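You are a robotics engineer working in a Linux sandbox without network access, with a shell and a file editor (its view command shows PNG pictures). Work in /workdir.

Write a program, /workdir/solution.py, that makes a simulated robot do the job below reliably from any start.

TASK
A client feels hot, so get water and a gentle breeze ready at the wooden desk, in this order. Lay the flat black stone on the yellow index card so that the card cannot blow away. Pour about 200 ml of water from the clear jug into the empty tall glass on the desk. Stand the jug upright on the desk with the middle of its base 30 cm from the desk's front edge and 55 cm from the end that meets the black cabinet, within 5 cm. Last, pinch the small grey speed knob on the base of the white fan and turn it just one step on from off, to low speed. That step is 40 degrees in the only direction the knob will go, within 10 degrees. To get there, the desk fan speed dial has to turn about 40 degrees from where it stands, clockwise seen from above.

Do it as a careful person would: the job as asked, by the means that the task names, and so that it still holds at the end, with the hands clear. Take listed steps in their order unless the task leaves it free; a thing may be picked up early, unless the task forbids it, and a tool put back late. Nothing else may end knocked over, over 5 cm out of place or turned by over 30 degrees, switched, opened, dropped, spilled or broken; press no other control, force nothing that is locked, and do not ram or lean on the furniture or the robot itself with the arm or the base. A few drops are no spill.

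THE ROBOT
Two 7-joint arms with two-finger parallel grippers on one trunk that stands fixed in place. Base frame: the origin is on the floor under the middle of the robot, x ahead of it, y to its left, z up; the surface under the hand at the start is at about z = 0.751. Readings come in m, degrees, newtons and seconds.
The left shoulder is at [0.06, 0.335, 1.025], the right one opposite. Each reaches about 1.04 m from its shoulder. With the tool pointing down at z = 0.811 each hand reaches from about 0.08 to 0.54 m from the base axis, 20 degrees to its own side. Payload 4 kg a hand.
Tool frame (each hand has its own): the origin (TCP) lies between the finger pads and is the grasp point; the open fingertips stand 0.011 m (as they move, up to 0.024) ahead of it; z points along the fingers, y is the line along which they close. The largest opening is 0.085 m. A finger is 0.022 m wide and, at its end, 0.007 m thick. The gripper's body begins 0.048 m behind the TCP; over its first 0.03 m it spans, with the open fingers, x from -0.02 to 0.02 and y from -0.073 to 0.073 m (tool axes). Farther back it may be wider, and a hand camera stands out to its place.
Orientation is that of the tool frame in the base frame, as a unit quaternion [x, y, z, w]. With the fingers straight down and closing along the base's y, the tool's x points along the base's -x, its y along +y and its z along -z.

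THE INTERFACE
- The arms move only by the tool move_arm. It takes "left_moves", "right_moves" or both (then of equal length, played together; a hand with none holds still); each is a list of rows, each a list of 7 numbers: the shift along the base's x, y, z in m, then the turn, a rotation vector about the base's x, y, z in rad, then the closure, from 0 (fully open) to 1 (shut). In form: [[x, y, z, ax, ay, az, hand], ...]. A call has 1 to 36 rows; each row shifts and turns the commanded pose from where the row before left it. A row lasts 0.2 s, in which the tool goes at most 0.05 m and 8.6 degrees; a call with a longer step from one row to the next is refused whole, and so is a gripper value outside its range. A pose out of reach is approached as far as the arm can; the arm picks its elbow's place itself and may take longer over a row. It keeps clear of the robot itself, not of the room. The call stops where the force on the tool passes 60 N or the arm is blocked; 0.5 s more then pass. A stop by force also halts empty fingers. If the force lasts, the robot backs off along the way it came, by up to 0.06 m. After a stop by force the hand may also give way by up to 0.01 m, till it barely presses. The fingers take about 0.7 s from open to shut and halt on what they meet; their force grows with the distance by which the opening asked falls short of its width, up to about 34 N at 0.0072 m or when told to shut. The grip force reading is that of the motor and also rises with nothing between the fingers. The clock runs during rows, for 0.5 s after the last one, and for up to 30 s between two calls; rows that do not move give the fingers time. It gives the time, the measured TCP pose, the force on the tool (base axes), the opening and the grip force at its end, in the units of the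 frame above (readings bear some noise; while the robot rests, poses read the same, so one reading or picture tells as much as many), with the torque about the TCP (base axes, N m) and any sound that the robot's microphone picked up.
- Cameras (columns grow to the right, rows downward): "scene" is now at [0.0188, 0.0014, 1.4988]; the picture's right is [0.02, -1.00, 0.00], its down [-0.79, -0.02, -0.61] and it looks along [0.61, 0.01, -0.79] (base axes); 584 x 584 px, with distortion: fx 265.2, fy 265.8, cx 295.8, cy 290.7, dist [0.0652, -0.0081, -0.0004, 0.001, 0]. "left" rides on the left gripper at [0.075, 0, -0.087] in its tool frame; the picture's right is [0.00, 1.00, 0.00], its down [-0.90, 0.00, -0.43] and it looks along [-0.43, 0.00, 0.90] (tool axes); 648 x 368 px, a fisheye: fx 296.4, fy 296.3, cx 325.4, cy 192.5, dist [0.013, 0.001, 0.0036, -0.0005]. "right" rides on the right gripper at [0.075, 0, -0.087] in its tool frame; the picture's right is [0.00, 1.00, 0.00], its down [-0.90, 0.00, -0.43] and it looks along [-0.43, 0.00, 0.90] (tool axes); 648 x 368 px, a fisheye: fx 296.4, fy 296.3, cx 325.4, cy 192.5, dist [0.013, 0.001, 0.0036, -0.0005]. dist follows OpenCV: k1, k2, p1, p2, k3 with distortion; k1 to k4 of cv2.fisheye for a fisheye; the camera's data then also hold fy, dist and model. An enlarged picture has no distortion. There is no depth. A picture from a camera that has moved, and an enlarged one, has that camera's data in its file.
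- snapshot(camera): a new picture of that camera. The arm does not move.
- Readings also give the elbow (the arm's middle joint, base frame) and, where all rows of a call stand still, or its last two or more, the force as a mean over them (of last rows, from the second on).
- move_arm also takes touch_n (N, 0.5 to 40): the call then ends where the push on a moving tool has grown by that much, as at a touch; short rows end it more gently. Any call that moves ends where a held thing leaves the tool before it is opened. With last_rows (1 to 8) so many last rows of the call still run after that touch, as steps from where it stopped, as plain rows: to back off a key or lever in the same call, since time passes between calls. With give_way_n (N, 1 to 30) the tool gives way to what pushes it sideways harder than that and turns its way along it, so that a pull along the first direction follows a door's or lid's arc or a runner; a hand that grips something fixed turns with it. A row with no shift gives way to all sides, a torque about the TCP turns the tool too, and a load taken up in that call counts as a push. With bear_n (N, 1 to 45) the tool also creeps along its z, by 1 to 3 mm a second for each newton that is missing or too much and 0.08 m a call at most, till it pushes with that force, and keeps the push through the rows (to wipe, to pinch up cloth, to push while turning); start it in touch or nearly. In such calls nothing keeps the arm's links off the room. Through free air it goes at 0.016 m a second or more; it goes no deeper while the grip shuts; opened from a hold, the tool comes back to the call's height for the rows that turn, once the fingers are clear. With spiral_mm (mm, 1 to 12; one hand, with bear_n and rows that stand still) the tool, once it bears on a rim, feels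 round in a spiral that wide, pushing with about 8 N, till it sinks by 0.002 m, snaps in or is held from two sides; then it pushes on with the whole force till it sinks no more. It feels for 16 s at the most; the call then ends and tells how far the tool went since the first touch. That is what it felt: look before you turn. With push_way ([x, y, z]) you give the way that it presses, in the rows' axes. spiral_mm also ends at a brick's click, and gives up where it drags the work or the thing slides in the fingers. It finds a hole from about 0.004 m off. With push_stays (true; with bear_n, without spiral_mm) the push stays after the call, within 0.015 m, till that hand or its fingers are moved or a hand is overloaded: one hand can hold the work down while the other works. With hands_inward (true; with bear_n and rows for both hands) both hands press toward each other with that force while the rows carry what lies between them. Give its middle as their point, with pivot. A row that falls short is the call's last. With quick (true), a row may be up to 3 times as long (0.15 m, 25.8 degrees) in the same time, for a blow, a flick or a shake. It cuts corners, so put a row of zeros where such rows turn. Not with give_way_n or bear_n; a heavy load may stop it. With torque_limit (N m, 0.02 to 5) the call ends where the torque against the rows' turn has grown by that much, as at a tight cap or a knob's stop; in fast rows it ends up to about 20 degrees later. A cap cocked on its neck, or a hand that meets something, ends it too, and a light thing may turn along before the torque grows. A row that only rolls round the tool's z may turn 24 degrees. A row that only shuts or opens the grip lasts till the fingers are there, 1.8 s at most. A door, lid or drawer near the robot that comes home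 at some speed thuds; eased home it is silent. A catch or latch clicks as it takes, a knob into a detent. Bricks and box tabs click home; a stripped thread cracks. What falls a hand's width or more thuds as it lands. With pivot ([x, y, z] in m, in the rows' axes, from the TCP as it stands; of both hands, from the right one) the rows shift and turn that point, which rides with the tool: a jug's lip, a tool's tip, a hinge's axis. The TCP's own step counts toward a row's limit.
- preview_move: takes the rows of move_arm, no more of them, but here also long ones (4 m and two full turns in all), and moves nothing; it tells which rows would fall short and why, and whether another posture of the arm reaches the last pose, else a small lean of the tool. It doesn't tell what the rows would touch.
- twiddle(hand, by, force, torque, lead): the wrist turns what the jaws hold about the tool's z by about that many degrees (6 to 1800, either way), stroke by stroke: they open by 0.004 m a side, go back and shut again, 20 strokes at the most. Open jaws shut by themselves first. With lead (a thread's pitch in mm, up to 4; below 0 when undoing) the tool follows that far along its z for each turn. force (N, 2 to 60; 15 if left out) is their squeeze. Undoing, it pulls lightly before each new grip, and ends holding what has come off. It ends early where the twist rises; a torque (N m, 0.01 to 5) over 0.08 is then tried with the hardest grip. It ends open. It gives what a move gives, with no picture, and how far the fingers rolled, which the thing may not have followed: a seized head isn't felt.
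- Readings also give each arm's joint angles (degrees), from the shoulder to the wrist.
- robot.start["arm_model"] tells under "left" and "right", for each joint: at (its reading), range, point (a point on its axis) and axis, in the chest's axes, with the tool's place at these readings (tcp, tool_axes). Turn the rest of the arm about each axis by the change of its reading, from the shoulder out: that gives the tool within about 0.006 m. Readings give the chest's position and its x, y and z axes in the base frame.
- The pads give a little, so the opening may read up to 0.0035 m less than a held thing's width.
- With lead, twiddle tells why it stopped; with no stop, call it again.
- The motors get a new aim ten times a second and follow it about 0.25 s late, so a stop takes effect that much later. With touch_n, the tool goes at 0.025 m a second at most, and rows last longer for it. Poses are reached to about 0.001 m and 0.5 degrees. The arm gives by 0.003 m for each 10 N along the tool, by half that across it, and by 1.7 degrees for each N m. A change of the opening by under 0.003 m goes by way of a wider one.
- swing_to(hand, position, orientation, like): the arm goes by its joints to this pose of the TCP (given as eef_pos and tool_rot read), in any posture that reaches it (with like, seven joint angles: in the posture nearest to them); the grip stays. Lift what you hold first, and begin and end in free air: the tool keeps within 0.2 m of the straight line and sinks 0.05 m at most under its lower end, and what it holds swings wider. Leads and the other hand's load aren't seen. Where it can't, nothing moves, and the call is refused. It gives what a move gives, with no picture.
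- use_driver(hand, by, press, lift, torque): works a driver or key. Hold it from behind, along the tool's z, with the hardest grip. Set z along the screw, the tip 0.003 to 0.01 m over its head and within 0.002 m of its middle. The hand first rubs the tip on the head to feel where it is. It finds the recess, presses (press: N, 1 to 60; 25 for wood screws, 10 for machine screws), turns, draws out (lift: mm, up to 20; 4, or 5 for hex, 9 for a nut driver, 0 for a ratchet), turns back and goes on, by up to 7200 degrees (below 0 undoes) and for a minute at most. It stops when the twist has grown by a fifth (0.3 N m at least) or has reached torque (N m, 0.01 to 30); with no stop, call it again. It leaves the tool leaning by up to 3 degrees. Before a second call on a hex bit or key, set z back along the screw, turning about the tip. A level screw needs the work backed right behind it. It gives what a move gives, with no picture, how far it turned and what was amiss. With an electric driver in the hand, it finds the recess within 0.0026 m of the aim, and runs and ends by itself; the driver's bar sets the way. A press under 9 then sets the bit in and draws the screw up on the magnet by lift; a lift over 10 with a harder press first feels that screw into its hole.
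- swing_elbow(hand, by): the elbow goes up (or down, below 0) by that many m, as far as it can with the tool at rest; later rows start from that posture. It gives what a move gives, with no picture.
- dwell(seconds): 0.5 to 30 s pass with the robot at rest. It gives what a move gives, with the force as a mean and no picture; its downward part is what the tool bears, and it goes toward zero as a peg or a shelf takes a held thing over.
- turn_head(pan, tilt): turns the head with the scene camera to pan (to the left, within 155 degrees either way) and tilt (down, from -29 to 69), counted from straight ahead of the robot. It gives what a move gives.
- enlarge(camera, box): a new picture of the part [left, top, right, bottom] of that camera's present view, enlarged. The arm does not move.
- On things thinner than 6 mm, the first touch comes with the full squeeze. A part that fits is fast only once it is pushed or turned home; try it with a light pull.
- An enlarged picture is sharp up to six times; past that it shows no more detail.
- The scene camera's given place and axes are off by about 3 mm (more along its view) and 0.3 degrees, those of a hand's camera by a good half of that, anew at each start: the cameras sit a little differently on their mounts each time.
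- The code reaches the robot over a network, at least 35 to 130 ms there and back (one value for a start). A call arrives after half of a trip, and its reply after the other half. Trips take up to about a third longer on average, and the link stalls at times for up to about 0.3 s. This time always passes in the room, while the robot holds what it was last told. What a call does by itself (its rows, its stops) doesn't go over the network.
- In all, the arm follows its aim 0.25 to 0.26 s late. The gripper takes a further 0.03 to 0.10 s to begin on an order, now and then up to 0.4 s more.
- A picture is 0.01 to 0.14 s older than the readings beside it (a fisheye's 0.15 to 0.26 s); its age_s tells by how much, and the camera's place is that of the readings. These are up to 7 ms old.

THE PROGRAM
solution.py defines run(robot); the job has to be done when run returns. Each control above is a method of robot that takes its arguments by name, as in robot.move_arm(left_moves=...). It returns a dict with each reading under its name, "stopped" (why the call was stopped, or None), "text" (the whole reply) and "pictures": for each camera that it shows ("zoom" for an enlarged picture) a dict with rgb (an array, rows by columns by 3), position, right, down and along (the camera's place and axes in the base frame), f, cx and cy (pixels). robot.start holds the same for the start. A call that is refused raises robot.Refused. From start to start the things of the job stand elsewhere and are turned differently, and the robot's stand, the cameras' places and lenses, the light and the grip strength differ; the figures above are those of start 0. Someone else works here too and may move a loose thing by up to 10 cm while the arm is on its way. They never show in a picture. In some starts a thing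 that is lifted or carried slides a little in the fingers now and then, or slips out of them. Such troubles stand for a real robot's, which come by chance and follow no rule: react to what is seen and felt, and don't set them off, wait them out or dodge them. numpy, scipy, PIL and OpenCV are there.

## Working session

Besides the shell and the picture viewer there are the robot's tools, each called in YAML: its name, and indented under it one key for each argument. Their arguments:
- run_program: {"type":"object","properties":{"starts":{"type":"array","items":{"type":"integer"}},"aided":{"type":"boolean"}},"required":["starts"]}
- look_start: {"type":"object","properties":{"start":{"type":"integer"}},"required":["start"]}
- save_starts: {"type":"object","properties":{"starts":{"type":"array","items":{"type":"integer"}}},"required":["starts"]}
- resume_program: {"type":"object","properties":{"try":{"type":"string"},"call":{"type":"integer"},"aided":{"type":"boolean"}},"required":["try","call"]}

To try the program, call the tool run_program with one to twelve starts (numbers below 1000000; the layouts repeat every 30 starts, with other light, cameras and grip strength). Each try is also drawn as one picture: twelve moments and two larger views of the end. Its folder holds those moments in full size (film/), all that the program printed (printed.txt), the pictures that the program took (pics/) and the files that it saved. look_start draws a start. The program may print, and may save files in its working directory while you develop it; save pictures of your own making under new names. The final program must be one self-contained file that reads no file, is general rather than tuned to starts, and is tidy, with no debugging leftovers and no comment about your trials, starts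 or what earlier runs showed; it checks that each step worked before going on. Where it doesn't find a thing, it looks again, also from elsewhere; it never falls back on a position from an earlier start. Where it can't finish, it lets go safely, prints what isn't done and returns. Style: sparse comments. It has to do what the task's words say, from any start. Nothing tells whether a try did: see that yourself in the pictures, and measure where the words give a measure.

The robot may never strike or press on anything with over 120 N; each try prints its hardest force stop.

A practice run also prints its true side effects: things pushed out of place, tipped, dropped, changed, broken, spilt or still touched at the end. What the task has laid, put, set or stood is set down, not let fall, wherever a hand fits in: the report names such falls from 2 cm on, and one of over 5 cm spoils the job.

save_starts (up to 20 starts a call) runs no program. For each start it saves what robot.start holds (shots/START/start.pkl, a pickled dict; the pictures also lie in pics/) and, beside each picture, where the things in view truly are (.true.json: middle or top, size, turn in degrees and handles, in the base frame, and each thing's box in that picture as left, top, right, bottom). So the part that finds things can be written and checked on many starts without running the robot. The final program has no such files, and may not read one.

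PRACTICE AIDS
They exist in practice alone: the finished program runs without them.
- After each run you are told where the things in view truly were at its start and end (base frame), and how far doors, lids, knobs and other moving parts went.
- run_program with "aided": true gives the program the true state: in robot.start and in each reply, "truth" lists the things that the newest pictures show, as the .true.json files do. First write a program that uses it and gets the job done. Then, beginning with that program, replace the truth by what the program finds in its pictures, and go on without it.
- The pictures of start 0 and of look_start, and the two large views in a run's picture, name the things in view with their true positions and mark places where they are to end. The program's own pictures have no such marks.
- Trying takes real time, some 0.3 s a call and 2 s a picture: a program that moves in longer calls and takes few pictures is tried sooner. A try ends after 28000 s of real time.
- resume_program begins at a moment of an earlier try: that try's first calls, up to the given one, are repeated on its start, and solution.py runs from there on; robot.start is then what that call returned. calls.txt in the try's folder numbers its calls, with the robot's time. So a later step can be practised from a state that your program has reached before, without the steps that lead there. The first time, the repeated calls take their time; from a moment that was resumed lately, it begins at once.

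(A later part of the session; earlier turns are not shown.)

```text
[77] move the jug 1.33 price 1.13 [ 0.    0.    0.    0.41  0.    0.17  0.   -0.  ] rise=0.00 height=0.04 drag [-0.193  0.07 ] target [0.64  0.172] -120
[81]   see jug left 0.78 [0.9212 0.0598] -170.0
Trouble: the left hand met something on its way.
[87]   see jug scene 0.81 [0.9153 0.0655] -167.7
[88]   see glass scene 0.96 [ 0.2962 -0.1906] 0.0
[88] move the jug 1.34 price 1.18 [ 0.    0.    0.    0.37  0.    0.15  0.   -0.  ] rise=0.00 height=0.04 drag [-0.193  0.07 ] target [0.64  0.172] -140
[92]   see jug left 0.79 [0.9206 0.0622] -170.8
[98] set the jug down 0.54 price 0.51 [ 0.    0.    0.    0.17  0.    0.05  0.   -0.  ] rise=0.00 height=0.04 target [0.58  0.172] -180
[106]   see jug scene 0.65 [0.6187 0.205 ] -159.8
[107]   see glass scene 0.96 [ 0.2962 -0.1906] 0.0
[107] pour 0.53 price 0.34 [ 0.    0.    0.    0.43  0.    0.    0.   -0.  ] heading=-170.00 rise=0.10 height=0.04 drag [0. 0.]
[111]   see jug left 0.74 [0.6247 0.2011] -155.6
[118] pour 0.1 price 0.05 [0.   0.   0.   0.24 0.   0.   0.   0.  ] heading=-170.00 rise=0.10 height=0.04
[120]   see glass scene 0.95 [ 0.2962 -0.1905] 0.0
[123]   see glass scene 0.94 [ 0.2962 -0.1906] 0.0
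[127]   see glass scene 0.83 [ 0.2966 -0.1906] 0.0
[130]   see glass scene 0.8 [ 0.2966 -0.1905] 0.0
[133]   see glass scene 0.78 [ 0.2964 -0.1905] 0.0
[136]   see glass scene 0.78 [ 0.2964 -0.1905] 0.0
[141]   see glass scene 0.79 [ 0.2964 -0.1905] 0.0
Poured about 204 ml.
[152] set the jug down 0.05 price 0.04 [ 0.    0.    0.    0.08  0.    0.    0.   -0.  ] rise=0.10 height=0.04 target [0.517 0.052] -140
[161]   see jug scene 0.96 [0.5147 0.0526] -140.6
[162]   see fan scene 0.71 [ 0.8796 -0.2538] 0.0
[163]   see knob scene 0.68 [ 0.809  -0.2531] 0.0
[163]   see mark scene 0.68 [ 0.823  -0.2547] -0.6
[163] reach the fan's knob 0.22 price 0.06 [ 0.   0.   0.   0.4  0.   0.   0.  -0. ] heading=0.00 rise=0.00
[169]   see knob right 0.66 [ 0.8123 -0.2618] 0.0
[179]   see fan scene 0.71 [ 0.8794 -0.254 ] 0.0
[180]   see knob scene 0.67 [ 0.8091 -0.253 ] 0.0
[180]   see mark scene 0.68 [ 0.8207 -0.2612] 138.1
All done.
cpu 171.33425362 clock 575.7

start 73: the program ran to its end; ended at 518 s after 187 calls; force stops 0; side effects: none; picture: runs/011_start73/film.png
truly, at the start (base frame, m): spa stone middle [0.452, 0.289, 0.761], turned -117.0 degrees; index card middle [0.524, 0.091, 0.752], turned 7.0 degrees; water jug middle [0.708, 0.089, 0.856], turned -132.0 degrees; tall glass middle [0.271, 0.044, 0.83], turned -132.0 degrees; desk top [0.72, 0.297, 0.751], turned -90.0 degrees; desk fan speed dial middle [0.765, -0.26, 0.798], turned to 0.0 degrees (shut 0.0, open 120.0); tissue middle [0.56, -0.335, 0.805]; desk fan vanes middle [0.793, -0.26, 1.016], turned to 0.0 degrees (shut 0.0, open 180.0); glass coaster middle [0.54, -0.15, 0.755], turned -90.0 degrees; open tissue box middle [0.555, -0.335, 0.786], turned -87.0 degrees
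truly, at the end (base frame, m): spa stone middle [0.558, 0.146, 0.763], turned 163.0 degrees; index card middle [0.524, 0.126, 0.752], turned 8.0 degrees; water jug middle [0.538, 0.082, 0.858], turned 30.0 degrees; tall glass middle [0.271, 0.044, 0.83], turned -132.0 degrees; desk top [0.72, 0.297, 0.751], turned -90.0 degrees; desk fan speed dial middle [0.765, -0.26, 0.798], turned to 43.4 degrees (shut 0.0, open 120.0)
truly, parts that move: desk fan speed dial turns from 0 (shut) to 120 (open) degrees: 0 at the start, 0 to 43.4 on the way, 43.4 at the end; desk fan vanes turns from 0 (shut) to 180 (open) degrees: 0 at the start, 0 to 19240.1 on the way, 19240.1 at the end; metronome weight slides from -30 (shut) to 28 (open) mm: -0 at the start, -0 to -0 on the way, -0 at the end; metronome catch slides from 0 (shut) to 28 (open) mm: 28 at the start, 28 to 28 on the way, 28 at the end; metronome rod turns from -34 (shut) to 34 (open) degrees: -0 at the start, -0 to -0 on the way, -0 at the end; winding key turns from 0 (shut) to 360 (open) degrees: 0 at the start, 0 to 0 on the way, 0 at the end; rating slider slides from 0 (shut) to 200 (open) mm: 140 at the start, 140 to 140 on the way, 140 at the end; dial turns from 0 (shut) to 355 (open) degrees: 0 at the start, 0 to 0 on the way, 0 at the end
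left 0.63 [0.5254 0.1232] 5.1
[59]   see stone scene 0.97 [0.5506 0.1246] 161.9
[60]   see card scene 0.74 [0.525  0.1225] 5.1
[61]   see jug scene 0.86 [0.7219 0.1056] 46.2
[62]   see glass scene 0.99 [0.2701 0.0428] 0.0
[62] move the jug 0.89 price 0.71 [ 0.    0.    0.    0.43  0.    0.    0.   -0.  ] rise=0.00 height=0.04 drag [0. 0.] target [ 0.595 -0.013] -60
[66]   see jug left 0.55 [0.7243 0.1057] 42.7
[72] set the jug down 0.54 price 0.5 [ 0.    0.    0.    0.22  0.    0.    0.   -0.  ] rise=0.00 height=0.04 target [ 0.595 -0.013] -60
[83]   see jug scene 0.94 [ 0.6244 -0.0184] -42.2
[84]   see glass scene 0.99 [0.2701 0.0428] 0.0
[84] move the jug 0.71 price 0.53 [ 0.    0.    0.    0.42  0.    0.    0.   -0.  ] rise=0.00 height=0.04 drag [0. 0.] target [0.715 0.107] -60
[88]   see jug left 0.85 [ 0.6278 -0.0178] -42.2
[94] set the jug down 0.5 price 0.43 [ 0.    0.    0.    0.25  0.    0.    0.   -0.  ] rise=0.00 height=0.04 target [ 0.595 -0.013] -60
[104]   see jug scene 0.97 [ 0.5789 -0.0417] -74.6
[105]   see glass scene 0.99 [0.2701 0.0427] 0.0
[105] pour 0.68 price 0.55 [ 0.    0.    0.    0.36  0.    0.    0.   -0.  ] heading=-210.00 rise=0.10 height=0.04 drag [0. 0.]
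[109]   see jug left 0.72 [ 0.5816 -0.0422] -74.9
[116] pour 0.22 price 0.11 [0.   0.   0.   0.33 0.   0.   0.   0.  ] heading=-210.00 rise=0.10 height=0.04
[119]   see glass scene 0.99 [0.2703 0.0427] 0.0
[122]   see glass scene 0.95 [0.27   0.0428] 0.0
[126]   see glass scene 0.9 [0.2708 0.0425] 0.0
[129]   see glass scene 0.9 [0.2709 0.0424] 0.0
[132]   see glass scene 0.89 [0.2707 0.0422] 0.0
[135]   see glass scene 0.86 [0.2706 0.0423] 0.0
[138]   see glass scene 0.81 [0.2707 0.0423] 0.0
[141]   see glass scene 0.83 [0.2705 0.0424] 0.0
[144]   see glass scene 0.83 [0.2705 0.0424] 0.0
Poured about 205 ml.
[157] set the jug down 0.11 price 0.04 [0.   0.   0.   0.26 0.   0.   0.   0.  ] rise=0.10 height=0.04 target [0.505 0.024] -160
[168]   see jug scene 0.98 [0.5176 0.0658] -148.8
[169]   see fan scene 0.72 [ 0.8306 -0.2617] 0.0
[170]   see knob scene 0.68 [ 0.7608 -0.2599] 0.0
[170]   see mark scene 0.69 [ 0.7744 -0.2618] -0.8
[170] reach the fan's knob 0.22 price 0.06 [ 0.   0.   0.   0.4  0.   0.   0.  -0. ] heading=0.00 rise=0.00
[176]   see knob right 0.59 [ 0.7643 -0.2617] 0.0
[186]   see fan scene 0.72 [ 0.8308 -0.2618] 0.0
[187]   see knob scene 0.68 [ 0.7609 -0.2598] 0.0
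[187]   see mark scene 0.67 [ 0.772  -0.2683] 137.1
All done.
cpu 107.489181644 clock 517.6

start 47: the program ran to its end; ended at 591 s after 220 calls; force stops 0; side effects: none; picture: runs/011_start47/film.png
truly, at the start (base frame, m): spa stone middle [0.361, -0.004, 0.761], turned 177.0 degrees; index card middle [0.545, 0.022, 0.752], turned -111.0 degrees; water jug middle [0.887, 0.069, 0.856], turned -79.0 degrees; tall glass middle [0.411, -0.213, 0.83], turned -83.0 degrees; desk top [0.77, 0.297, 0.751], turned -90.0 degrees; desk fan speed dial middle [0.815, -0.26, 0.798], turned to 0.0 degrees (shut 0.0, open 120.0); tissue middle [0.61, -0.335, 0.805]; open tissue box middle [0.605, -0.335, 0.786], turned -87.0 degrees
truly, at the end (base frame, m): spa stone middle [0.564, -0.015, 0.764], turned -169.0 degrees; index card middle [0.578, 0.012, 0.752], turned -112.0 degrees; water jug middle [0.56, 0.069, 0.858], turned -40.0 degrees; tall glass middle [0.411, -0.213, 0.83], turned -83.0 degrees; desk top [0.77, 0.297, 0.751], turned -90.0 degrees; desk fan speed dial middle [0.815, -0.26, 0.798], turned to 43.6 degrees (shut 0.0, open 120.0)
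truly, parts that move: desk fan speed dial turns from 0 (shut) to 120 (open) degrees: 0 at the start, 0 to 43.6 on the way, 43.6 at the end; metronome weight slides from -30 (shut) to 28 (open) mm: -0 at the start, -0 to -0 on the way, -0 at the end; metronome catch slides from 0 (shut) to 28 (open) mm: 28 at the start, 28 to 28 on the way, 28 at the end; metronome rod turns from -34 (shut) to 34 (open) degrees: -0 at the start, -0 to -0 on the way, -0 at the end; winding key turns from 0 (shut) to 360 (open) degrees: 0 at the start, 0 to 0 on the way, 0 at the end; desk fan vanes turns from 0 (shut) to 180 (open) degrees: 0 at the start, 0 to 20201.2 on the way, 20201.2 at the end; dial turns from 0 (shut) to 355 (open) degrees: 0 at the start, 0 to 0 on the way, 0 at the end; rating slider slides from 0 (shut) to 200 (open) mm: 140 at the start, 140 to 140 on the way, 140 at the end
0.66 [0.5756 0.1937] 159.3
[91] set the jug down 0.41 price 0.36 [ 0.    0.    0.    0.23  0.    0.    0.   -0.  ] rise=0.00 height=0.04 target [0.64  0.177] -140
[101]   see jug scene 0.59 [0.6452 0.1852] -141.3
[102]   see glass scene 0.91 [ 0.41   -0.2057] 0.0
[102] pour 0.24 price 0.07 [0.   0.   0.   0.41 0.   0.   0.   0.08] heading=-150.00 rise=0.10 height=0.04 drag [0. 0.]
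[106]   see jug left 0.6 [0.6432 0.1787] -141.1
[113] pour 0.13 price 0.04 [0.   0.   0.   0.27 0.   0.   0.   0.09] heading=-150.00 rise=0.10 height=0.04
[115]   see glass scene 0.88 [ 0.41   -0.2058] 0.0
[118]   see glass scene 0.9 [ 0.41   -0.2057] 0.0
[122]   see glass scene 0.79 [ 0.4099 -0.2056] 0.0
[125]   see glass scene 0.8 [ 0.4102 -0.2058] 0.0
[128]   see glass scene 0.8 [ 0.41   -0.2057] 0.0
[131]   see glass scene 0.81 [ 0.4099 -0.2057] 0.0
[134]   see glass scene 0.75 [ 0.4098 -0.2055] 0.0
[137]   see glass scene 0.73 [ 0.41   -0.2055] 0.0
Poured about 200 ml.
[150] set the jug down 0.25 price 0.06 [0.   0.   0.   0.34 0.   0.04 0.   0.27] rise=0.10 height=0.04 target [0.537 0.087] -180
[161]   see jug scene 0.85 [0.5643 0.1163] -160.5
[162]   see glass scene 0.84 [ 0.4099 -0.2057] 0.0
[162] move the jug 0.34 price 0.15 [ 0.    0.    0.    0.43  0.    0.    0.   -0.  ] rise=0.00 height=0.04 drag [0. 0.] target [0.537 0.087] 160
[166]   see jug left 0.57 [0.5674 0.1049] 111.9
[172] set the jug down 0.15 price 0.04 [ 0.    0.    0.    0.33  0.    0.    0.   -0.  ] rise=0.00 height=0.04 target [0.537 0.087] 160
[181]   see jug scene 0.9 [0.5339 0.0982] 159.2
[182]   see glass scene 0.85 [ 0.4099 -0.2056] 0.0
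[182] move the jug 0.32 price 0.14 [ 0.    0.    0.    0.42  0.    0.    0.   -0.  ] rise=0.00 height=0.04 drag [0. 0.] target [0.537 0.087] 160
[186]   see jug left 0.64 [0.5325 0.0908] 156.5
[192] set the jug down 0.07 price 0.04 [ 0.    0.    0.    0.19  0.    0.    0.   -0.  ] rise=0.00 height=0.04 target [0.537 0.087] 140
[201]   see jug scene 0.88 [0.5389 0.0926] 142.0
[202]   see fan scene 0.74 [ 0.8803 -0.2534] 0.0
[203]   see knob scene 0.67 [ 0.8098 -0.2522] 0.0
[203]   see mark scene 0.71 [ 0.8243 -0.2536] -0.5
[203] reach the fan's knob 0.22 price 0.06 [ 0.   0.   0.   0.4  0.   0.   0.  -0. ] heading=0.00 rise=0.00
[209]   see knob right 0.66 [ 0.8128 -0.2639] 0.0
[219]   see fan scene 0.74 [ 0.8804 -0.2533] 0.0
[220]   see knob scene 0.68 [ 0.81   -0.2518] 0.0
[220]   see mark scene 0.71 [ 0.8217 -0.26  ] 138.3
All done.
cpu 122.051372347 clock 590.2

start 79: the program ran to its end; ended at 378 s after 145 calls; force stops 0; side effects: none; picture: runs/011_start79/film.png
truly, at the start (base frame, m): spa stone middle [0.519, 0.062, 0.761], turned -24.0 degrees; index card middle [0.586, -0.075, 0.752], turned 28.0 degrees; water jug middle [0.819, -0.004, 0.856], turned -14.0 degrees; tall glass middle [0.319, -0.039, 0.83], turned 93.0 degrees; desk top [0.77, 0.247, 0.751], turned -90.0 degrees; desk fan speed dial middle [0.815, -0.31, 0.798], turned to 0.0 degrees (shut 0.0, open 120.0); tissue middle [0.609, -0.385, 0.805]; glass coaster middle [0.59, -0.2, 0.755], turned -90.0 degrees
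truly, at the end (base frame, m): spa stone middle [0.588, -0.075, 0.763], turned 24.0 degrees; index card middle [0.586, -0.075, 0.752], turned 28.0 degrees; water jug middle [0.555, 0.029, 0.856], turned 19.0 degrees; tall glass middle [0.319, -0.039, 0.83], turned 93.0 degrees; desk top [0.77, 0.247, 0.751], turned -90.0 degrees; desk fan speed dial middle [0.815, -0.31, 0.798], turned to 44.5 degrees (shut 0.0, open 120.0)
truly, parts that move: desk fan speed dial turns from 0 (shut) to 120 (open) degrees: 0 at the start, 0 to 44.5 on the way, 44.5 at the end; metronome weight slides from -30 (shut) to 28 (open) mm: -0 at the start, -0 to -0 on the way, -0 at the end; metronome catch slides from 0 (shut) to 28 (open) mm: 28 at the start, 28 to 28 on the way, 28 at the end; metronome rod turns from -34 (shut) to 34 (open) degrees: -0 at the start, -0 to -0 on the way, -0 at the end; rating slider slides from 0 (shut) to 200 (open) mm: 140 at the start, 140 to 140 on the way, 140 at the end; winding key turns from 0 (shut) to 360 (open) degrees: 0 at the start, 0 to 0 on the way, 0 at the end; desk fan vanes turns from 0 (shut) to 180 (open) degrees: 0 at the start, 0 to 20631.2 on the way, 20631.2 at the end; dial turns from 0 (shut) to 355 (open) degrees: 0 at the start, 0 to 0 on the way, 0 at the end
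see card scene 0.9 [ 0.5889 -0.077 ] 27.0
[19] lay the stone on the card 0.26 price 0.07 [ 0.    0.    0.    0.44  0.    0.    0.   -0.  ] rise=0.00 height=0.04 drag [0. 0.] target [ 0.589 -0.077] -153
[23]   see stone left 0.76 [0.5196 0.0638] 159.6
[29] set the stone down 0.19 price 0.05 [ 0.    0.    0.    0.38  0.    0.    0.   -0.  ] rise=0.00 height=0.04 target [ 0.589 -0.077] -153
[31]   see card left 0.43 [ 0.5872 -0.0752] 27.2
[39]   see stone scene 0.98 [ 0.5903 -0.0753] 22.6
[40]   see card scene 0.89 [ 0.5895 -0.0778] 26.9
[41]   see jug scene 0.83 [0.7988 0.0009] 165.5
[42]   see glass scene 0.98 [ 0.3219 -0.0402] 0.0
[42] move the jug 0.98 price 0.79 [ 0.    0.    0.    0.43  0.    0.    0.   -0.  ] rise=0.00 height=0.04 drag [-0.111  0.04 ] target [0.585 0.112] -160
[46]   see jug left 0.9 [0.7966 0.0014] 168.1
[52] set the jug down 0.44 price 0.36 [ 0.    0.    0.    0.28  0.    0.    0.   -0.  ] rise=0.00 height=0.04 target [0.585 0.112] -180
[63]   see jug scene 0.78 [0.587  0.1147] -178.6
[64]   see glass scene 0.98 [ 0.3219 -0.0402] 0.0
[64] pour 0.25 price 0.06 [ 0.    0.    0.    0.43  0.    0.    0.   -0.  ] heading=-190.00 rise=0.10 height=0.04 drag [0. 0.]
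[68]   see jug left 0.67 [0.5834 0.1137] -179.4
[75] pour 0.08 price 0.04 [0.   0.   0.   0.21 0.   0.   0.   0.  ] heading=-190.00 rise=0.10 height=0.04
[77]   see glass scene 0.98 [ 0.322  -0.0404] 0.0
[80]   see glass scene 0.96 [ 0.3221 -0.0403] 0.0
[84]   see glass scene 0.87 [ 0.3219 -0.0403] 0.0
[87]   see glass scene 0.84 [ 0.322  -0.0403] 0.0
[90]   see glass scene 0.82 [ 0.3217 -0.0403] 0.0
[93]   see glass scene 0.81 [ 0.3218 -0.0403] 0.0
[96]   see glass scene 0.8 [ 0.3224 -0.0402] 0.0
[99]   see glass scene 0.81 [ 0.3221 -0.04  ] 0.0
[102]   see glass scene 0.82 [ 0.3222 -0.0402] 0.0
Poured about 205 ml.
[115] set the jug down 0.08 price 0.05 [0.   0.   0.   0.18 0.   0.   0.   0.05] rise=0.10 height=0.04 target [0.532 0.015] -160
[126]   see jug scene 0.97 [0.5351 0.0201] -162.5
[127]   see fan scene 0.72 [ 0.8865 -0.3137] 0.0
[128]   see knob scene 0.67 [ 0.817  -0.3117] 0.0
[128]   see mark scene 0.7 [ 0.8308 -0.3131] -0.8
[128] reach the fan's knob 0.22 price 0.06 [ 0.   0.   0.   0.4  0.   0.   0.  -0. ] heading=0.00 rise=0.00
[134]   see knob right 0.62 [ 0.8127 -0.3126] 0.0
[144]   see fan scene 0.72 [ 0.8864 -0.3136] 0.0
[145]   see knob scene 0.67 [ 0.8172 -0.3118] 0.0
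[145]   see mark scene 0.68 [ 0.8284 -0.3199] 136.1
All done.
cpu 64.19481587 clock 377.6

start 72: the program ran to its end; ended at 886 s after 281 calls; force stops 0; side effects: none; picture: runs/011_start72/film.png
truly, at the start (base frame, m): spa stone middle [0.355, 0.35, 0.761], turned -94.0 degrees; index card middle [0.633, 0.212, 0.752], turned -48.0 degrees; water jug middle [0.587, 0.017, 0.856], turned 138.0 degrees; tall glass middle [0.384, -0.369, 0.83], turned 74.0 degrees; desk top [0.72, 0.297, 0.751], turned -90.0 degrees; desk fan speed dial middle [0.765, -0.26, 0.798], turned to 0.0 degrees (shut 0.0, open 120.0); tissue middle [0.56, -0.335, 0.805]; desk fan vanes middle [0.793, -0.26, 1.016], turned to 0.0 degrees (shut 0.0, open 180.0); open tissue box middle [0.555, -0.335, 0.786], turned -87.0 degrees; glass coaster middle [0.54, -0.15, 0.755], turned -90.0 degrees; metronome weight middle [0.782, 0.27, 0.898], slid to -0.0 (shut -0.03, open 0.028)
truly, at the end (base frame, m): spa stone middle [0.635, 0.215, 0.763], turned 143.0 degrees; index card middle [0.633, 0.212, 0.752], turned -48.0 degrees; water jug middle [0.523, 0.055, 0.856], turned 10.0 degrees; tall glass middle [0.384, -0.369, 0.83], turned 74.0 degrees; desk top [0.72, 0.297, 0.751], turned -90.0 degrees; desk fan speed dial middle [0.765, -0.26, 0.798], turned to 42.2 degrees (shut 0.0, open 120.0)
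truly, parts that move: desk fan speed dial turns from 0 (shut) to 120 (open) degrees: 0 at the start, 0 to 42.2 on the way, 42.2 at the end; desk fan vanes turns from 0 (shut) to 180 (open) degrees: 0 at the start, 0 to 19088.4 on the way, 19088.4 at the end; metronome weight slides from -30 (shut) to 28 (open) mm: -0 at the start, -0 to -0 on the way, -0 at the end; rating slider slides from 0 (shut) to 200 (open) mm: 140 at the start, 140 to 140 on the way, 140 at the end; red tapping pad slides from 0 (shut) to 6 (open) mm: -0 at the start, -0 to -0 on the way, -0 at the end; zero button slides from 0 (shut) to 6 (open) mm: -0 at the start, -0 to -0 on the way, -0 at the end; metronome catch slides from 0 (shut) to 28 (open) mm: 28 at the start, 28 to 28 on the way, 28 at the end; metronome rod turns from -34 (shut) to 34 (open) degrees: -0 at the start, -0 to -0 on the way, -0 at the end
68 price 0.12 [0.   0.   0.   0.3  0.   0.47 0.   0.49] heading=-150.00 rise=0.10 height=0.12
[147]   see glass scene 0.46 [ 0.3826 -0.3715] 0.0
[150]   see glass scene 0.46 [ 0.3824 -0.3714] 0.0
[155] set the jug down 0.43 price 0.08 [0.   0.   0.   0.15 0.   0.   0.   0.57] rise=0.10 height=0.12 target [0.59  0.042] -140
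Trouble: the jug's spout is out of sight.
[166]   see jug scene 0.88 [0.5861 0.0515] -130.4
[167]   see glass scene 0.46 [ 0.3824 -0.3715] 0.0
[167] pour 1.23 price 0.6 [0.   0.   0.   0.39 0.   0.49 0.   0.49] heading=-150.00 rise=0.10 height=0.12 drag [0. 0.]
[171]   see jug left 0.54 [0.5909 0.0516] -127.6
[178] pour 0.68 price 0.12 [0.   0.   0.   0.3  0.   0.47 0.   0.49] heading=-150.00 rise=0.10 height=0.12
[180]   see glass scene 0.46 [ 0.3826 -0.3715] 0.0
[183]   see glass scene 0.46 [ 0.3825 -0.3715] 0.0
[188] set the jug down 0.43 price 0.08 [0.   0.   0.   0.15 0.   0.   0.   0.57] rise=0.10 height=0.12 target [0.59  0.042] -140
Trouble: the jug's spout is out of sight.
[200]   see jug scene 0.89 [0.5827 0.058 ] -129.6
[201]   see glass scene 0.46 [ 0.3824 -0.3715] 0.0
[201] pour 1.19 price 0.56 [0.   0.04 0.   0.39 0.   0.48 0.   0.49] heading=-150.00 rise=0.10 height=0.12 drag [0. 0.]
[205]   see jug left 0.57 [0.5878 0.0584] -127.3
[212] pour 0.68 price 0.12 [0.   0.   0.   0.3  0.   0.47 0.   0.49] heading=-150.00 rise=0.10 height=0.12
[214]   see glass scene 0.46 [ 0.3826 -0.3715] 0.0
[217]   see glass scene 0.46 [ 0.3827 -0.3714] 0.0
[221]   see glass scene 0.47 [ 0.3827 -0.3714] 0.0
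[224]   see glass scene 0.47 [ 0.3825 -0.3714] 0.0
[227]   see glass scene 0.48 [ 0.3827 -0.3714] 0.0
[230]   see glass scene 0.44 [ 0.3825 -0.3715] 0.0
[233]   see glass scene 0.37 [ 0.3821 -0.3713] 0.0
[236]   see glass scene 0.35 [ 0.3821 -0.3713] 0.0
Poured about 210 ml.
[251] set the jug down 0.41 price 0.06 [0.   0.   0.   0.18 0.   0.   0.11 0.56] rise=0.10 height=0.12 target [0.5   0.042] -160
[262]   see jug scene 0.89 [0.4962 0.0505] -171.2
[263]   see fan scene 0.71 [ 0.8289 -0.2629] 0.0
[264]   see knob scene 0.68 [ 0.7596 -0.2611] 0.0
[264]   see mark scene 0.69 [ 0.7737 -0.2629] -0.5
[264] reach the fan's knob 0.22 price 0.06 [ 0.   0.   0.   0.4  0.   0.   0.  -0. ] heading=0.00 rise=0.00
[270]   see knob right 0.59 [ 0.7635 -0.259 ] 0.0
[280]   see fan scene 0.71 [ 0.8287 -0.2629] 0.0
[281]   see knob scene 0.68 [ 0.7596 -0.2611] 0.0
[281]   see mark scene 0.67 [ 0.7713 -0.2693] 136.2
All done.
cpu 198.892982265 clock 885.0

start 44: the program ran to its end; ended at 387 s after 142 calls; force stops 0; side effects: none; picture: runs/011_start44/film.png
truly, at the start (base frame, m): spa stone middle [0.354, 0.199, 0.761], turned 71.0 degrees; index card middle [0.637, 0.088, 0.752], turned -10.0 degrees; water jug middle [0.89, 0.042, 0.856], turned 105.0 degrees; tall glass middle [0.374, -0.317, 0.83], turned -132.0 degrees; desk top [0.77, 0.247, 0.751], turned -90.0 degrees; desk fan speed dial middle [0.815, -0.31, 0.798], turned to 0.0 degrees (shut 0.0, open 120.0); tissue middle [0.609, -0.385, 0.805]; glass coaster middle [0.59, -0.2, 0.755], turned -90.0 degrees
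truly, at the end (base frame, m): spa stone middle [0.64, 0.089, 0.763], turned 137.0 degrees; index card middle [0.637, 0.088, 0.752], turned -10.0 degrees; water jug middle [0.575, 0.011, 0.856], turned 36.0 degrees; tall glass middle [0.374, -0.317, 0.83], turned -132.0 degrees; desk top [0.77, 0.247, 0.751], turned -90.0 degrees; desk fan speed dial middle [0.815, -0.31, 0.798], turned to 42.7 degrees (shut 0.0, open 120.0)
truly, parts that move: desk fan speed dial turns from 0 (shut) to 120 (open) degrees: 0 at the start, 0 to 42.7 on the way, 42.7 at the end; rating slider slides from 0 (shut) to 200 (open) mm: 140 at the start, 140 to 140 on the way, 140 at the end; metronome catch slides from 0 (shut) to 28 (open) mm: 28 at the start, 28 to 28 on the way, 28 at the end; metronome rod turns from -34 (shut) to 34 (open) degrees: -0 at the start, -0 to -0 on the way, -0 at the end; metronome weight slides from -30 (shut) to 28 (open) mm: -0 at the start, -0 to -0 on the way, -0 at the end; winding key turns from 0 (shut) to 360 (open) degrees: 0 at the start, 0 to 0 on the way, 0 at the end; dial turns from 0 (shut) to 355 (open) degrees: 0 at the start, 0 to 0 on the way, 0 at the end; desk fan vanes turns from 0 (shut) to 180 (open) degrees: 0 at the start, 0 to 20782.9 on the way, 20782.9 at the end
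stone scene 0.9 [0.3451 0.1956] 66.5
[19]   see card scene 0.9 [0.6288 0.0875] 170.2
[19] lay the stone on the card 0.28 price 0.09 [ 0.    0.02  0.    0.44  0.    0.    0.   -0.  ] rise=0.00 height=0.04 drag [0. 0.] target [0.629 0.087] 130
[23]   see stone left 0.84 [0.3539 0.2002] 64.1
[29] set the stone down 0.2 price 0.05 [ 0.    0.    0.    0.39  0.    0.    0.   -0.  ] rise=0.00 height=0.04 target [0.629 0.087] 130
[31]   see card left 0.55 [0.6385 0.089 ] 173.4
[39]   see stone scene 0.99 [0.6306 0.086 ] 148.7
[40]   see card scene 0.89 [0.629  0.0886] 169.9
[41]   see jug scene 0.67 [0.8831 0.0171] -75.3
[42]   see glass scene 0.89 [ 0.3671 -0.3138] 0.0
[42] move the jug 1.44 price 1.25 [ 0.    0.    0.    0.42  0.    0.14  0.   -0.  ] rise=0.00 height=0.04 drag [-0.178 -0.065] target [ 0.635 -0.058] -120
[46]   see jug left 0.81 [0.8966 0.0181] -73.4
[52] set the jug down 0.78 price 0.6 [ 0.    0.    0.    0.36  0.    0.23  0.   -0.  ] rise=0.00 height=0.04 target [ 0.635 -0.058] -120
[61]   see jug scene 0.86 [ 0.6008 -0.0784] -129.5
[62]   see glass scene 0.89 [ 0.3672 -0.3138] 0.0
[62] pour 0.53 price 0.38 [ 0.    0.    0.    0.38  0.    0.05  0.   -0.  ] heading=-140.00 rise=0.10 height=0.04 drag [0. 0.]
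[66]   see jug left 0.73 [ 0.6102 -0.0808] -126.2
[73] pour 0.45 price 0.34 [0.   0.   0.   0.32 0.   0.07 0.   0.  ] heading=-140.00 rise=0.10 height=0.04
[75]   see glass scene 0.87 [ 0.3672 -0.3137] 0.0
[78]   see glass scene 0.88 [ 0.3671 -0.3137] 0.0
[82]   see glass scene 0.81 [ 0.3678 -0.3139] 0.0
[85]   see glass scene 0.81 [ 0.3679 -0.3139] 0.0
[88]   see glass scene 0.73 [ 0.3675 -0.3139] 0.0
[91]   see glass scene 0.73 [ 0.3677 -0.314 ] 0.0
[94]   see glass scene 0.74 [ 0.3678 -0.3139] 0.0
[97]   see glass scene 0.73 [ 0.3678 -0.3139] 0.0
Poured about 203 ml.
[112] set the jug down 0.08 price 0.05 [ 0.    0.    0.    0.18  0.    0.    0.   -0.  ] rise=0.10 height=0.04 target [ 0.553 -0.006] -140
[123]   see jug scene 0.9 [ 0.5481 -0.0035] -145.4
[124]   see fan scene 0.73 [ 0.8694 -0.3098] 0.0
[125]   see knob scene 0.68 [ 0.7998 -0.3084] 0.0
[125]   see mark scene 0.7 [ 0.8135 -0.3092] -0.6
[125] reach the fan's knob 0.22 price 0.06 [ 0.   0.   0.   0.4  0.   0.   0.  -0. ] heading=0.00 rise=0.00
[131]   see knob right 0.64 [ 0.8131 -0.3111] 0.0
[141]   see fan scene 0.73 [ 0.8696 -0.31  ] 0.0
[142]   see knob scene 0.69 [ 0.8001 -0.3086] 0.0
[142]   see mark scene 0.7 [ 0.8113 -0.3157] 139.9
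All done.
cpu 71.71920516 clock 386.8

start 76: the program ran to its end; ended at 537 s after 198 calls; force stops 0; side effects: card was pushed out of place; picture: runs/011_start76/film.png
truly, at the start (base frame, m): spa stone middle [0.238, 0.107, 0.761], turned -5.0 degrees; index card middle [0.664, 0.188, 0.752], turned 105.0 degrees; water jug middle [0.839, 0.033, 0.856], turned -172.0 degrees; tall glass middle [0.283, -0.215, 0.83], turned -94.0 degrees; desk top [0.72, 0.297, 0.751], turned -90.0 degrees; desk fan speed dial middle [0.765, -0.26, 0.798], turned to 0.0 degrees (shut 0.0, open 120.0)
truly, at the end (base frame, m): spa stone middle [0.754, 0.201, 0.763], turned 37.0 degrees; index card middle [0.765, 0.187, 0.752], turned 143.0 degrees; water jug middle [0.53, 0.072, 0.856], turned 34.0 degrees; tall glass middle [0.283, -0.215, 0.83], turned -94.0 degrees; desk top [0.72, 0.297, 0.751], turned -90.0 degrees; desk fan speed dial middle [0.765, -0.26, 0.798], turned to 45.4 degrees (shut 0.0, open 120.0)
truly, parts that move: desk fan speed dial turns from 0 (shut) to 120 (open) degrees: 0 at the start, 0 to 45.4 on the way, 45.4 at the end; rating slider slides from 0 (shut) to 200 (open) mm: 140 at the start, 140 to 140 on the way, 140 at the end; metronome catch slides from 0 (shut) to 28 (open) mm: 28 at the start, 28 to 28 on the way, 28 at the end; metronome rod turns from -34 (shut) to 34 (open) degrees: -0 at the start, -0 to 0.1 on the way, 0 at the end; metronome weight slides from -30 (shut) to 28 (open) mm: -0 at the start, -0 to -0 on the way, -0 at the end; winding key turns from 0 (shut) to 360 (open) degrees: 0 at the start, 0 to 0 on the way, 0 at the end; dial turns from 0 (shut) to 355 (open) degrees: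 0 at the start, 0 to 0 on the way, 0 at the end; desk fan vanes turns from 0 (shut) to 180 (open) degrees: 0 at the start, 0 to 18860.7 on the way, 18860.7 at the end
 22
[70]   see card left 0.81 [0.768  0.1913] 145.7
[78]   see stone scene 0.85 [0.7465 0.2076] 53.6
[79]   see card scene 0.84 [0.763  0.1963] 144.3
[80]   see jug scene 0.82 [0.8613 0.0466] 8.1
[81]   see glass scene 0.97 [ 0.2834 -0.2082] 0.0
[81] move the jug 1.14 price 0.96 [ 0.    0.    0.    0.42  0.    0.    0.   -0.  ] rise=0.00 height=0.04 drag [-0.208  0.   ] target [0.595 0.057] -60
[85]   see jug left 0.71 [0.8657 0.0358] 7.3
[91] set the jug down 0.47 price 0.39 [ 0.    0.    0.    0.28  0.    0.01  0.   -0.  ] rise=0.00 height=0.04 target [0.595 0.057] -60
[101]   see jug scene 0.87 [ 0.6306 -0.0009] -44.0
[102]   see glass scene 0.97 [ 0.2834 -0.2082] 0.0
[102] move the jug 0.66 price 0.49 [ 0.    0.    0.    0.42  0.    0.    0.   -0.  ] rise=0.00 height=0.04 drag [0. 0.] target [0.595 0.057] -60
[106]   see jug left 0.89 [ 0.6344 -0.0111] -45.2
[112] set the jug down 0.44 price 0.37 [ 0.    0.    0.    0.26  0.    0.    0.   -0.  ] rise=0.00 height=0.04 target [0.595 0.057] -60
[122]   see jug scene 0.91 [0.5907 0.042 ] -72.1
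[123]   see glass scene 0.97 [ 0.2834 -0.2082] 0.0
[123] pour 0.33 price 0.14 [0.   0.14 0.   0.39 0.   0.   0.   0.15] heading=-160.00 rise=0.10 height=0.04 drag [0. 0.]
[127]   see jug left 0.67 [0.5933 0.0353] -71.9
[134] pour 0.25 price 0.1 [0.   0.14 0.   0.33 0.   0.   0.   0.15] heading=-160.00 rise=0.10 height=0.04
[137]   see glass scene 0.95 [ 0.2834 -0.2082] 0.0
[140]   see glass scene 0.95 [ 0.2834 -0.2083] 0.0
[144]   see glass scene 0.82 [ 0.284  -0.2083] 0.0
[147]   see glass scene 0.84 [ 0.284  -0.2082] 0.0
[150]   see glass scene 0.82 [ 0.2839 -0.2084] 0.0
[153]   see glass scene 0.83 [ 0.2839 -0.2083] 0.0
[156]   see glass scene 0.82 [ 0.2838 -0.2082] 0.0
[159]   see glass scene 0.77 [ 0.2839 -0.2081] 0.0
Poured about 204 ml.
[170] set the jug down 0.09 price 0.07 [ 0.    0.    0.    0.15  0.    0.    0.   -0.  ] rise=0.10 height=0.04 target [0.505 0.057] -140
[179]   see jug scene 0.95 [0.5086 0.0653] -146.0
[180]   see fan scene 0.75 [ 0.8321 -0.2506] 0.0
[181]   see knob scene 0.64 [ 0.7618 -0.249 ] 0.0
[181]   see mark scene 0.75 [ 0.7768 -0.2507] -0.7
[181] reach the fan's knob 0.22 price 0.06 [ 0.   0.   0.   0.4  0.   0.   0.  -0. ] heading=0.00 rise=0.00
[187]   see knob right 0.69 [ 0.7658 -0.2631] 0.0
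[197]   see fan scene 0.75 [ 0.8321 -0.2504] 0.0
[198]   see knob scene 0.64 [ 0.7616 -0.249 ] 0.0
[198]   see mark scene 0.76 [ 0.7739 -0.2577] 136.9
All done.
cpu 115.314655179 clock 536.3

start 48: the program ran to its end; ended at 696 s after 199 calls; force stops 0; side effects: jug tipped; spilled 492 ml or g; jug was dropped, not set down; something was spilt; picture: runs/011_start48/film.png
truly, at the start (base frame, m): spa stone middle [0.344, -0.015, 0.761], turned 125.0 degrees; index card middle [0.656, 0.082, 0.752], turned -119.0 degrees; water jug middle [0.844, 0.048, 0.856], turned -154.0 degrees; tall glass middle [0.474, -0.244, 0.83], turned -173.0 degrees; desk top [0.77, 0.297, 0.751], turned -90.0 degrees; desk fan speed dial middle [0.815, -0.26, 0.798], turned to 0.0 degrees (shut 0.0, open 120.0); tissue middle [0.61, -0.335, 0.805]
truly, at the end (base frame, m): spa stone middle [0.664, 0.096, 0.763], turned 102.0 degrees; index card middle [0.656, 0.082, 0.752], turned -119.0 degrees; water jug middle [0.651, 0.346, 0.798], turned 71.0 degrees; tall glass middle [0.474, -0.244, 0.83], turned -173.0 degrees; desk fan speed dial middle [0.815, -0.26, 0.798], turned to 0.0 degrees (shut 0.0, open 120.0)
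truly, parts that move: desk fan speed dial turns from 0 (shut) to 120 (open) degrees: 0 at the start, 0 to 0 on the way, 0 at the end; metronome catch slides from 0 (shut) to 28 (open) mm: 28 at the start, 28 to 28 on the way, 28 at the end; winding key turns from 0 (shut) to 360 (open) degrees: 0 at the start, 0 to 0 on the way, 0 at the end; metronome rod turns from -34 (shut) to 34 (open) degrees: -0 at the start, -0 to -0 on the way, -0 at the end; dial turns from 0 (shut) to 355 (open) degrees: 0 at the start, 0 to 0 on the way, 0 at the end; rating slider slides from 0 (shut) to 200 (open) mm: 140 at the start, 140 to 140 on the way, 140 at the end; metronome weight slides from -30 (shut) to 28 (open) mm: -0 at the start, -0 to -0 on the way, -0 at the end; desk fan vanes turns from 0 (shut) to 180 (open) degrees: 0 at the start, 0 to 0 on the way, 0 at the end
] 29.7
Trouble: the left hand met something on its way.
[85]   see jug scene 0.69 [0.8693 0.0674] 38.0
[86]   see glass scene 0.95 [ 0.477  -0.2467] 0.0
[86] move the jug 1.84 price 1.38 [0.   0.   0.   0.41 0.   0.22 0.39 0.3 ] rise=0.00 height=0.04 drag [-0.115 -0.042] target [0.525 0.162] -40
[90]   see jug left 0.62 [0.8622 0.0693] 37.4
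Trouble: the left hand met something on its way.
[96]   see jug scene 0.68 [0.8692 0.0712] 44.4
[97]   see glass scene 0.95 [ 0.477  -0.2467] 0.0
[97] move the jug 1.63 price 1.32 [0.   0.   0.   0.41 0.   0.07 0.19 0.3 ] rise=0.00 height=0.04 drag [-0.081  0.   ] target [0.525 0.162] -40
[101]   see jug left 0.59 [0.8621 0.0736] 39.4
Trouble: the left hand met something on its way.
[107]   see jug scene 0.66 [0.8687 0.0795] 51.4
[108]   see glass scene 0.95 [ 0.477  -0.2467] 0.0
[108] move the jug 1.91 price 1.43 [0.   0.   0.   0.43 0.   0.   0.33 0.44] rise=0.00 height=0.04 drag [-0.159  0.134] target [0.525 0.162] -40
[112]   see jug left 0.85 [0.8608 0.0808] 52.0
[118] set the jug down 0.91 price 0.81 [0.   0.   0.   0.31 0.   0.   0.   0.08] rise=0.00 height=0.04 target [0.525 0.222] -40
[130]   see jug scene 0.78 [0.5496 0.1996] -34.2
[131]   see glass scene 0.95 [ 0.477  -0.2467] 0.0
[131] pour 0.63 price 0.33 [ 0.    0.    0.    0.4   0.    0.38  0.   -0.  ] heading=-140.00 rise=0.10 height=0.04 drag [0. 0.]
[135]   see jug left 0.59 [0.5433 0.199 ] -34.9
[142] pour 0.36 price 0.12 [0.   0.   0.   0.33 0.   0.36 0.   0.  ] heading=-140.00 rise=0.10 height=0.04
[145]   see glass scene 0.94 [ 0.4772 -0.2467] 0.0
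[148]   see glass scene 0.95 [ 0.477  -0.2468] 0.0
[152]   see glass scene 0.94 [ 0.4772 -0.2467] 0.0
[155]   see glass scene 0.86 [ 0.4769 -0.2466] 0.0
[158]   see glass scene 0.86 [ 0.4771 -0.2466] 0.0
[161]   see glass scene 0.88 [ 0.4772 -0.2467] 0.0
[164]   see glass scene 0.84 [ 0.4766 -0.2465] 0.0
[167]   see glass scene 0.83 [ 0.477  -0.2467] 0.0
[170]   see glass scene 0.82 [ 0.4771 -0.2466] 0.0
[173]   see glass scene 0.84 [ 0.4768 -0.2464] 0.0
[176]   see glass scene 0.81 [ 0.477  -0.2466] 0.0
Poured about 191 ml.
[187] set the jug down 0.31 price 0.05 [ 0.    0.    0.    0.37  0.    0.36  0.   -0.  ] rise=0.10 height=0.04 target [0.532 0.042] -140
Trouble: the left arm was stopped: stopped in row 9 (left hand): the held thing left the tool; the commanded pose is now the measured one.
Not done: pouring the water; standing the jug in its place; setting the fan to low
cpu 268.3723724 clock 696.2

start 45: the program ran to its end; ended at 378 s after 147 calls; force stops 0; side effects: none; picture: runs/011_start45/film.png
truly, at the start (base frame, m): spa stone middle [0.301, 0.266, 0.761], turned -32.0 degrees; index card middle [0.692, 0.176, 0.752], turned 44.0 degrees; water jug middle [0.714, -0.002, 0.856], turned 9.0 degrees; tall glass middle [0.418, -0.314, 0.83], turned -28.0 degrees; desk top [0.77, 0.247, 0.751], turned -90.0 degrees; desk fan speed dial middle [0.815, -0.31, 0.798], turned to 0.0 degrees (shut 0.0, open 120.0); glass coaster middle [0.59, -0.2, 0.755], turned -90.0 degrees; tissue middle [0.61, -0.385, 0.805]; open tissue box middle [0.605, -0.385, 0.786], turned -87.0 degrees
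truly, at the end (base frame, m): spa stone middle [0.692, 0.175, 0.763], turned -177.0 degrees; index card middle [0.692, 0.176, 0.752], turned 44.0 degrees; water jug middle [0.568, 0.009, 0.856], turned 35.0 degrees; tall glass middle [0.418, -0.314, 0.83], turned -28.0 degrees; desk top [0.77, 0.247, 0.751], turned -90.0 degrees; desk fan speed dial middle [0.815, -0.31, 0.798], turned to 44.4 degrees (shut 0.0, open 120.0)
truly, parts that move: desk fan speed dial turns from 0 (shut) to 120 (open) degrees: 0 at the start, 0 to 44.4 on the way, 44.4 at the end; rating slider slides from 0 (shut) to 200 (open) mm: 140 at the start, 140 to 140 on the way, 140 at the end; red tapping pad slides from 0 (shut) to 6 (open) mm: -0 at the start, -0 to -0 on the way, -0 at the end; zero button slides from 0 (shut) to 6 (open) mm: -0 at the start, -0 to -0 on the way, -0 at the end; metronome catch slides from 0 (shut) to 28 (open) mm: 28 at the start, 28 to 28 on the way, 28 at the end; metronome rod turns from -34 (shut) to 34 (open) degrees: -0 at the start, -0 to -0 on the way, -0 at the end; metronome weight slides from -30 (shut) to 28 (open) mm: -0 at the start, -0 to -0 on the way, -0 at the end; winding key turns from 0 (shut) to 360 (open) degrees: 0 at the start, 0 to 0 on the way, 0 at the end
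3.1
[17]   see fan scene 0.73 [ 0.8834 -0.3102] 0.0
[18]   see stone scene 0.83 [0.298 0.266] 144.4
[19]   see card scene 0.9 [0.6922 0.1775] 43.0
[19] lay the stone on the card 0.41 price 0.21 [ 0.    0.02  0.    0.45  0.    0.    0.   -0.  ] rise=0.00 height=0.04 drag [0. 0.] target [0.692 0.178] -97
[23]   see stone left 0.82 [0.3038 0.2676] 146.8
[29] set the stone down 0.19 price 0.08 [ 0.    0.    0.    0.33  0.    0.    0.   -0.  ] rise=0.00 height=0.04 target [0.692 0.178] 3
[32]   see card left 0.69 [0.6921 0.1755] 45.6
[40]   see stone scene 0.96 [0.6915 0.1756] 3.7
[41]   see card scene 0.82 [0.6921 0.1776] 43.0
[42]   see jug scene 0.78 [ 0.6913 -0.0044] -169.8
[43]   see glass scene 0.85 [ 0.4193 -0.3128] 0.0
[43] move the jug 0.79 price 0.58 [ 0.    0.    0.    0.43  0.    0.15  0.   -0.  ] rise=0.00 height=0.04 drag [0. 0.] target [ 0.64  -0.003] -140
[47]   see jug left 0.79 [ 0.688  -0.0038] -171.9
[53] set the jug down 0.58 price 0.48 [ 0.    0.    0.    0.31  0.    0.03  0.   -0.  ] rise=0.00 height=0.04 target [ 0.64  -0.003] -160
[68]   see jug scene 0.83 [0.6392 0.0065] -158.8
[69]   see glass scene 0.86 [ 0.4193 -0.3128] 0.0
[69] pour 0.45 price 0.24 [0.   0.   0.   0.42 0.   0.12 0.   0.17] heading=-140.00 rise=0.10 height=0.04 drag [0. 0.]
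[73]   see jug left 0.58 [0.6398 0.0066] -159.1
[80] pour 0.37 price 0.21 [0.   0.   0.   0.34 0.   0.13 0.   0.17] heading=-140.00 rise=0.10 height=0.04
[82]   see glass scene 0.84 [ 0.4193 -0.3127] 0.0
[85]   see glass scene 0.86 [ 0.4193 -0.3128] 0.0
[89]   see glass scene 0.77 [ 0.4194 -0.3129] 0.0
[92]   see glass scene 0.77 [ 0.4195 -0.3129] 0.0
[95]   see glass scene 0.78 [ 0.4194 -0.3128] 0.0
[98]   see glass scene 0.78 [ 0.4194 -0.3128] 0.0
[101]   see glass scene 0.75 [ 0.4194 -0.3128] 0.0
Poured about 212 ml.
[118] set the jug down 0.08 price 0.05 [ 0.    0.    0.    0.18  0.    0.    0.   -0.  ] rise=0.10 height=0.04 target [ 0.55  -0.003] -140
[128]   see jug scene 0.89 [ 0.5496 -0.0028] -144.3
[129]   see fan scene 0.73 [ 0.8835 -0.31  ] 0.0
[130]   see knob scene 0.68 [ 0.8132 -0.3082] 0.0
[130]   see mark scene 0.67 [ 0.8271 -0.3095] -0.8
[130] reach the fan's knob 0.22 price 0.06 [ 0.   0.   0.   0.4  0.   0.   0.  -0. ] heading=0.00 rise=0.00
[136]   see knob right 0.63 [ 0.8116 -0.3139] 0.0
[146]   see fan scene 0.73 [ 0.8833 -0.3098] 0.0
[147]   see knob scene 0.68 [ 0.8134 -0.3082] 0.0
[147]   see mark scene 0.65 [ 0.8246 -0.3161] 136.3
All done.
cpu 64.209596869 clock 378.0

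start 62: the program ran to its end; ended at 448 s after 161 calls; force stops 0; side effects: none; picture: runs/011_start62/film.png
truly, at the start (base frame, m): spa stone middle [0.38, 0.057, 0.761], turned 9.0 degrees; index card middle [0.726, 0.174, 0.752], turned -83.0 degrees; water jug middle [0.764, -0.048, 0.856], turned -179.0 degrees; tall glass middle [0.293, -0.137, 0.83], turned -34.0 degrees; desk top [0.77, 0.247, 0.751], turned -90.0 degrees; desk fan speed dial middle [0.815, -0.31, 0.798], turned to 0.0 degrees (shut 0.0, open 120.0)
truly, at the end (base frame, m): spa stone middle [0.725, 0.177, 0.763], turned 46.0 degrees; index card middle [0.726, 0.174, 0.752], turned -83.0 degrees; water jug middle [0.566, 0.016, 0.856], turned 37.0 degrees; tall glass middle [0.293, -0.137, 0.83], turned -34.0 degrees; desk top [0.77, 0.247, 0.751], turned -90.0 degrees; desk fan speed dial middle [0.815, -0.31, 0.798], turned to 43.2 degrees (shut 0.0, open 120.0)
truly, parts that move: desk fan speed dial turns from 0 (shut) to 120 (open) degrees: 0 at the start, 0 to 43.2 on the way, 43.2 at the end; rating slider slides from 0 (shut) to 200 (open) mm: 140 at the start, 140 to 140 on the way, 140 at the end; metronome catch slides from 0 (shut) to 28 (open) mm: 28 at the start, 28 to 28 on the way, 28 at the end; metronome rod turns from -34 (shut) to 34 (open) degrees: -0 at the start, -0 to -0 on the way, -0 at the end; metronome weight slides from -30 (shut) to 28 (open) mm: -0 at the start, -0 to -0 on the way, -0 at the end; winding key turns from 0 (shut) to 360 (open) degrees: 0 at the start, 0 to 0 on the way, 0 at the end; dial turns from 0 (shut) to 355 (open) degrees: 0 at the start, 0 to 0 on the way, 0 at the end; desk fan vanes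 turns from 0 (shut) to 180 (open) degrees: 0 at the start, 0 to 19619.5 on the way, 19619.5 at the end
 see card left 0.6 [0.725  0.1748] 98.4
[39]   see stone scene 0.97 [0.7257 0.173 ] 54.1
[40]   see card scene 0.84 [0.7298 0.1709] 96.7
[41]   see jug scene 0.71 [ 0.7915 -0.0508] 0.1
[42]   see glass scene 0.93 [ 0.2927 -0.1401] 0.0
[42] move the jug 1.08 price 0.91 [ 0.    0.    0.    0.42  0.    0.    0.   -0.  ] rise=0.00 height=0.04 drag [-0.175  0.064] target [ 0.64  -0.008] -60
[46]   see jug left 0.76 [ 0.7881 -0.0469] 0.9
[52] set the jug down 0.49 price 0.38 [ 0.    0.    0.    0.34  0.    0.    0.   -0.  ] rise=0.00 height=0.04 target [ 0.64  -0.008] -60
[61]   see jug scene 0.81 [ 0.6338 -0.0643] -64.1
[62]   see glass scene 0.93 [ 0.2927 -0.1401] 0.0
[62] move the jug 0.64 price 0.46 [ 0.    0.    0.    0.43  0.    0.    0.   -0.  ] rise=0.00 height=0.04 drag [0. 0.] target [ 0.64  -0.008] -60
[66]   see jug left 0.86 [ 0.6299 -0.0614] -63.9
[72] set the jug down 0.42 price 0.34 [ 0.    0.    0.    0.27  0.    0.    0.   -0.  ] rise=0.00 height=0.04 target [ 0.64  -0.008] -60
[81]   see jug scene 0.83 [ 0.6445 -0.0295] -67.4
[82]   see glass scene 0.93 [ 0.2927 -0.1401] 0.0
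[82] pour 0.33 price 0.17 [ 0.    0.    0.    0.36  0.    0.17  0.   -0.  ] heading=-180.00 rise=0.10 height=0.04 drag [0. 0.]
[86]   see jug left 0.65 [ 0.6424 -0.026 ] -68.0
[93] pour 0.21 price 0.13 [0.   0.   0.   0.26 0.   0.03 0.   0.  ] heading=-180.00 rise=0.10 height=0.04
[96]   see glass scene 0.92 [ 0.2928 -0.14  ] 0.0
[99]   see glass scene 0.9 [ 0.2929 -0.1399] 0.0
[103]   see glass scene 0.79 [ 0.2929 -0.14  ] 0.0
[106]   see glass scene 0.79 [ 0.2929 -0.14  ] 0.0
[109]   see glass scene 0.78 [ 0.293  -0.1401] 0.0
[112]   see glass scene 0.77 [ 0.2931 -0.14  ] 0.0
[115]   see glass scene 0.74 [ 0.293 -0.14 ] 0.0
[118]   see glass scene 0.75 [ 0.2929 -0.14  ] 0.0
Poured about 199 ml.
[131] set the jug down 0.12 price 0.05 [ 0.    0.    0.    0.26  0.    0.    0.   -0.  ] rise=0.10 height=0.04 target [ 0.55  -0.008] -140
[142]   see jug scene 0.93 [ 0.5487 -0.0016] -144.4
[143]   see fan scene 0.73 [ 0.8852 -0.3168] 0.0
[144]   see knob scene 0.62 [ 0.8151 -0.3152] 0.0
[144]   see mark scene 0.73 [ 0.8297 -0.3161] -2.5
[144] reach the fan's knob 0.22 price 0.06 [ 0.   0.   0.   0.4  0.   0.   0.  -0. ] heading=0.00 rise=0.00
[150]   see knob right 0.69 [ 0.8117 -0.3126] 0.0
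[160]   see fan scene 0.73 [ 0.8853 -0.3169] 0.0
[161]   see knob scene 0.64 [ 0.8153 -0.3152] 0.0
[161]   see mark scene 0.73 [ 0.8272 -0.3228] 138.1
All done.
cpu 102.07037421 clock 447.9
```

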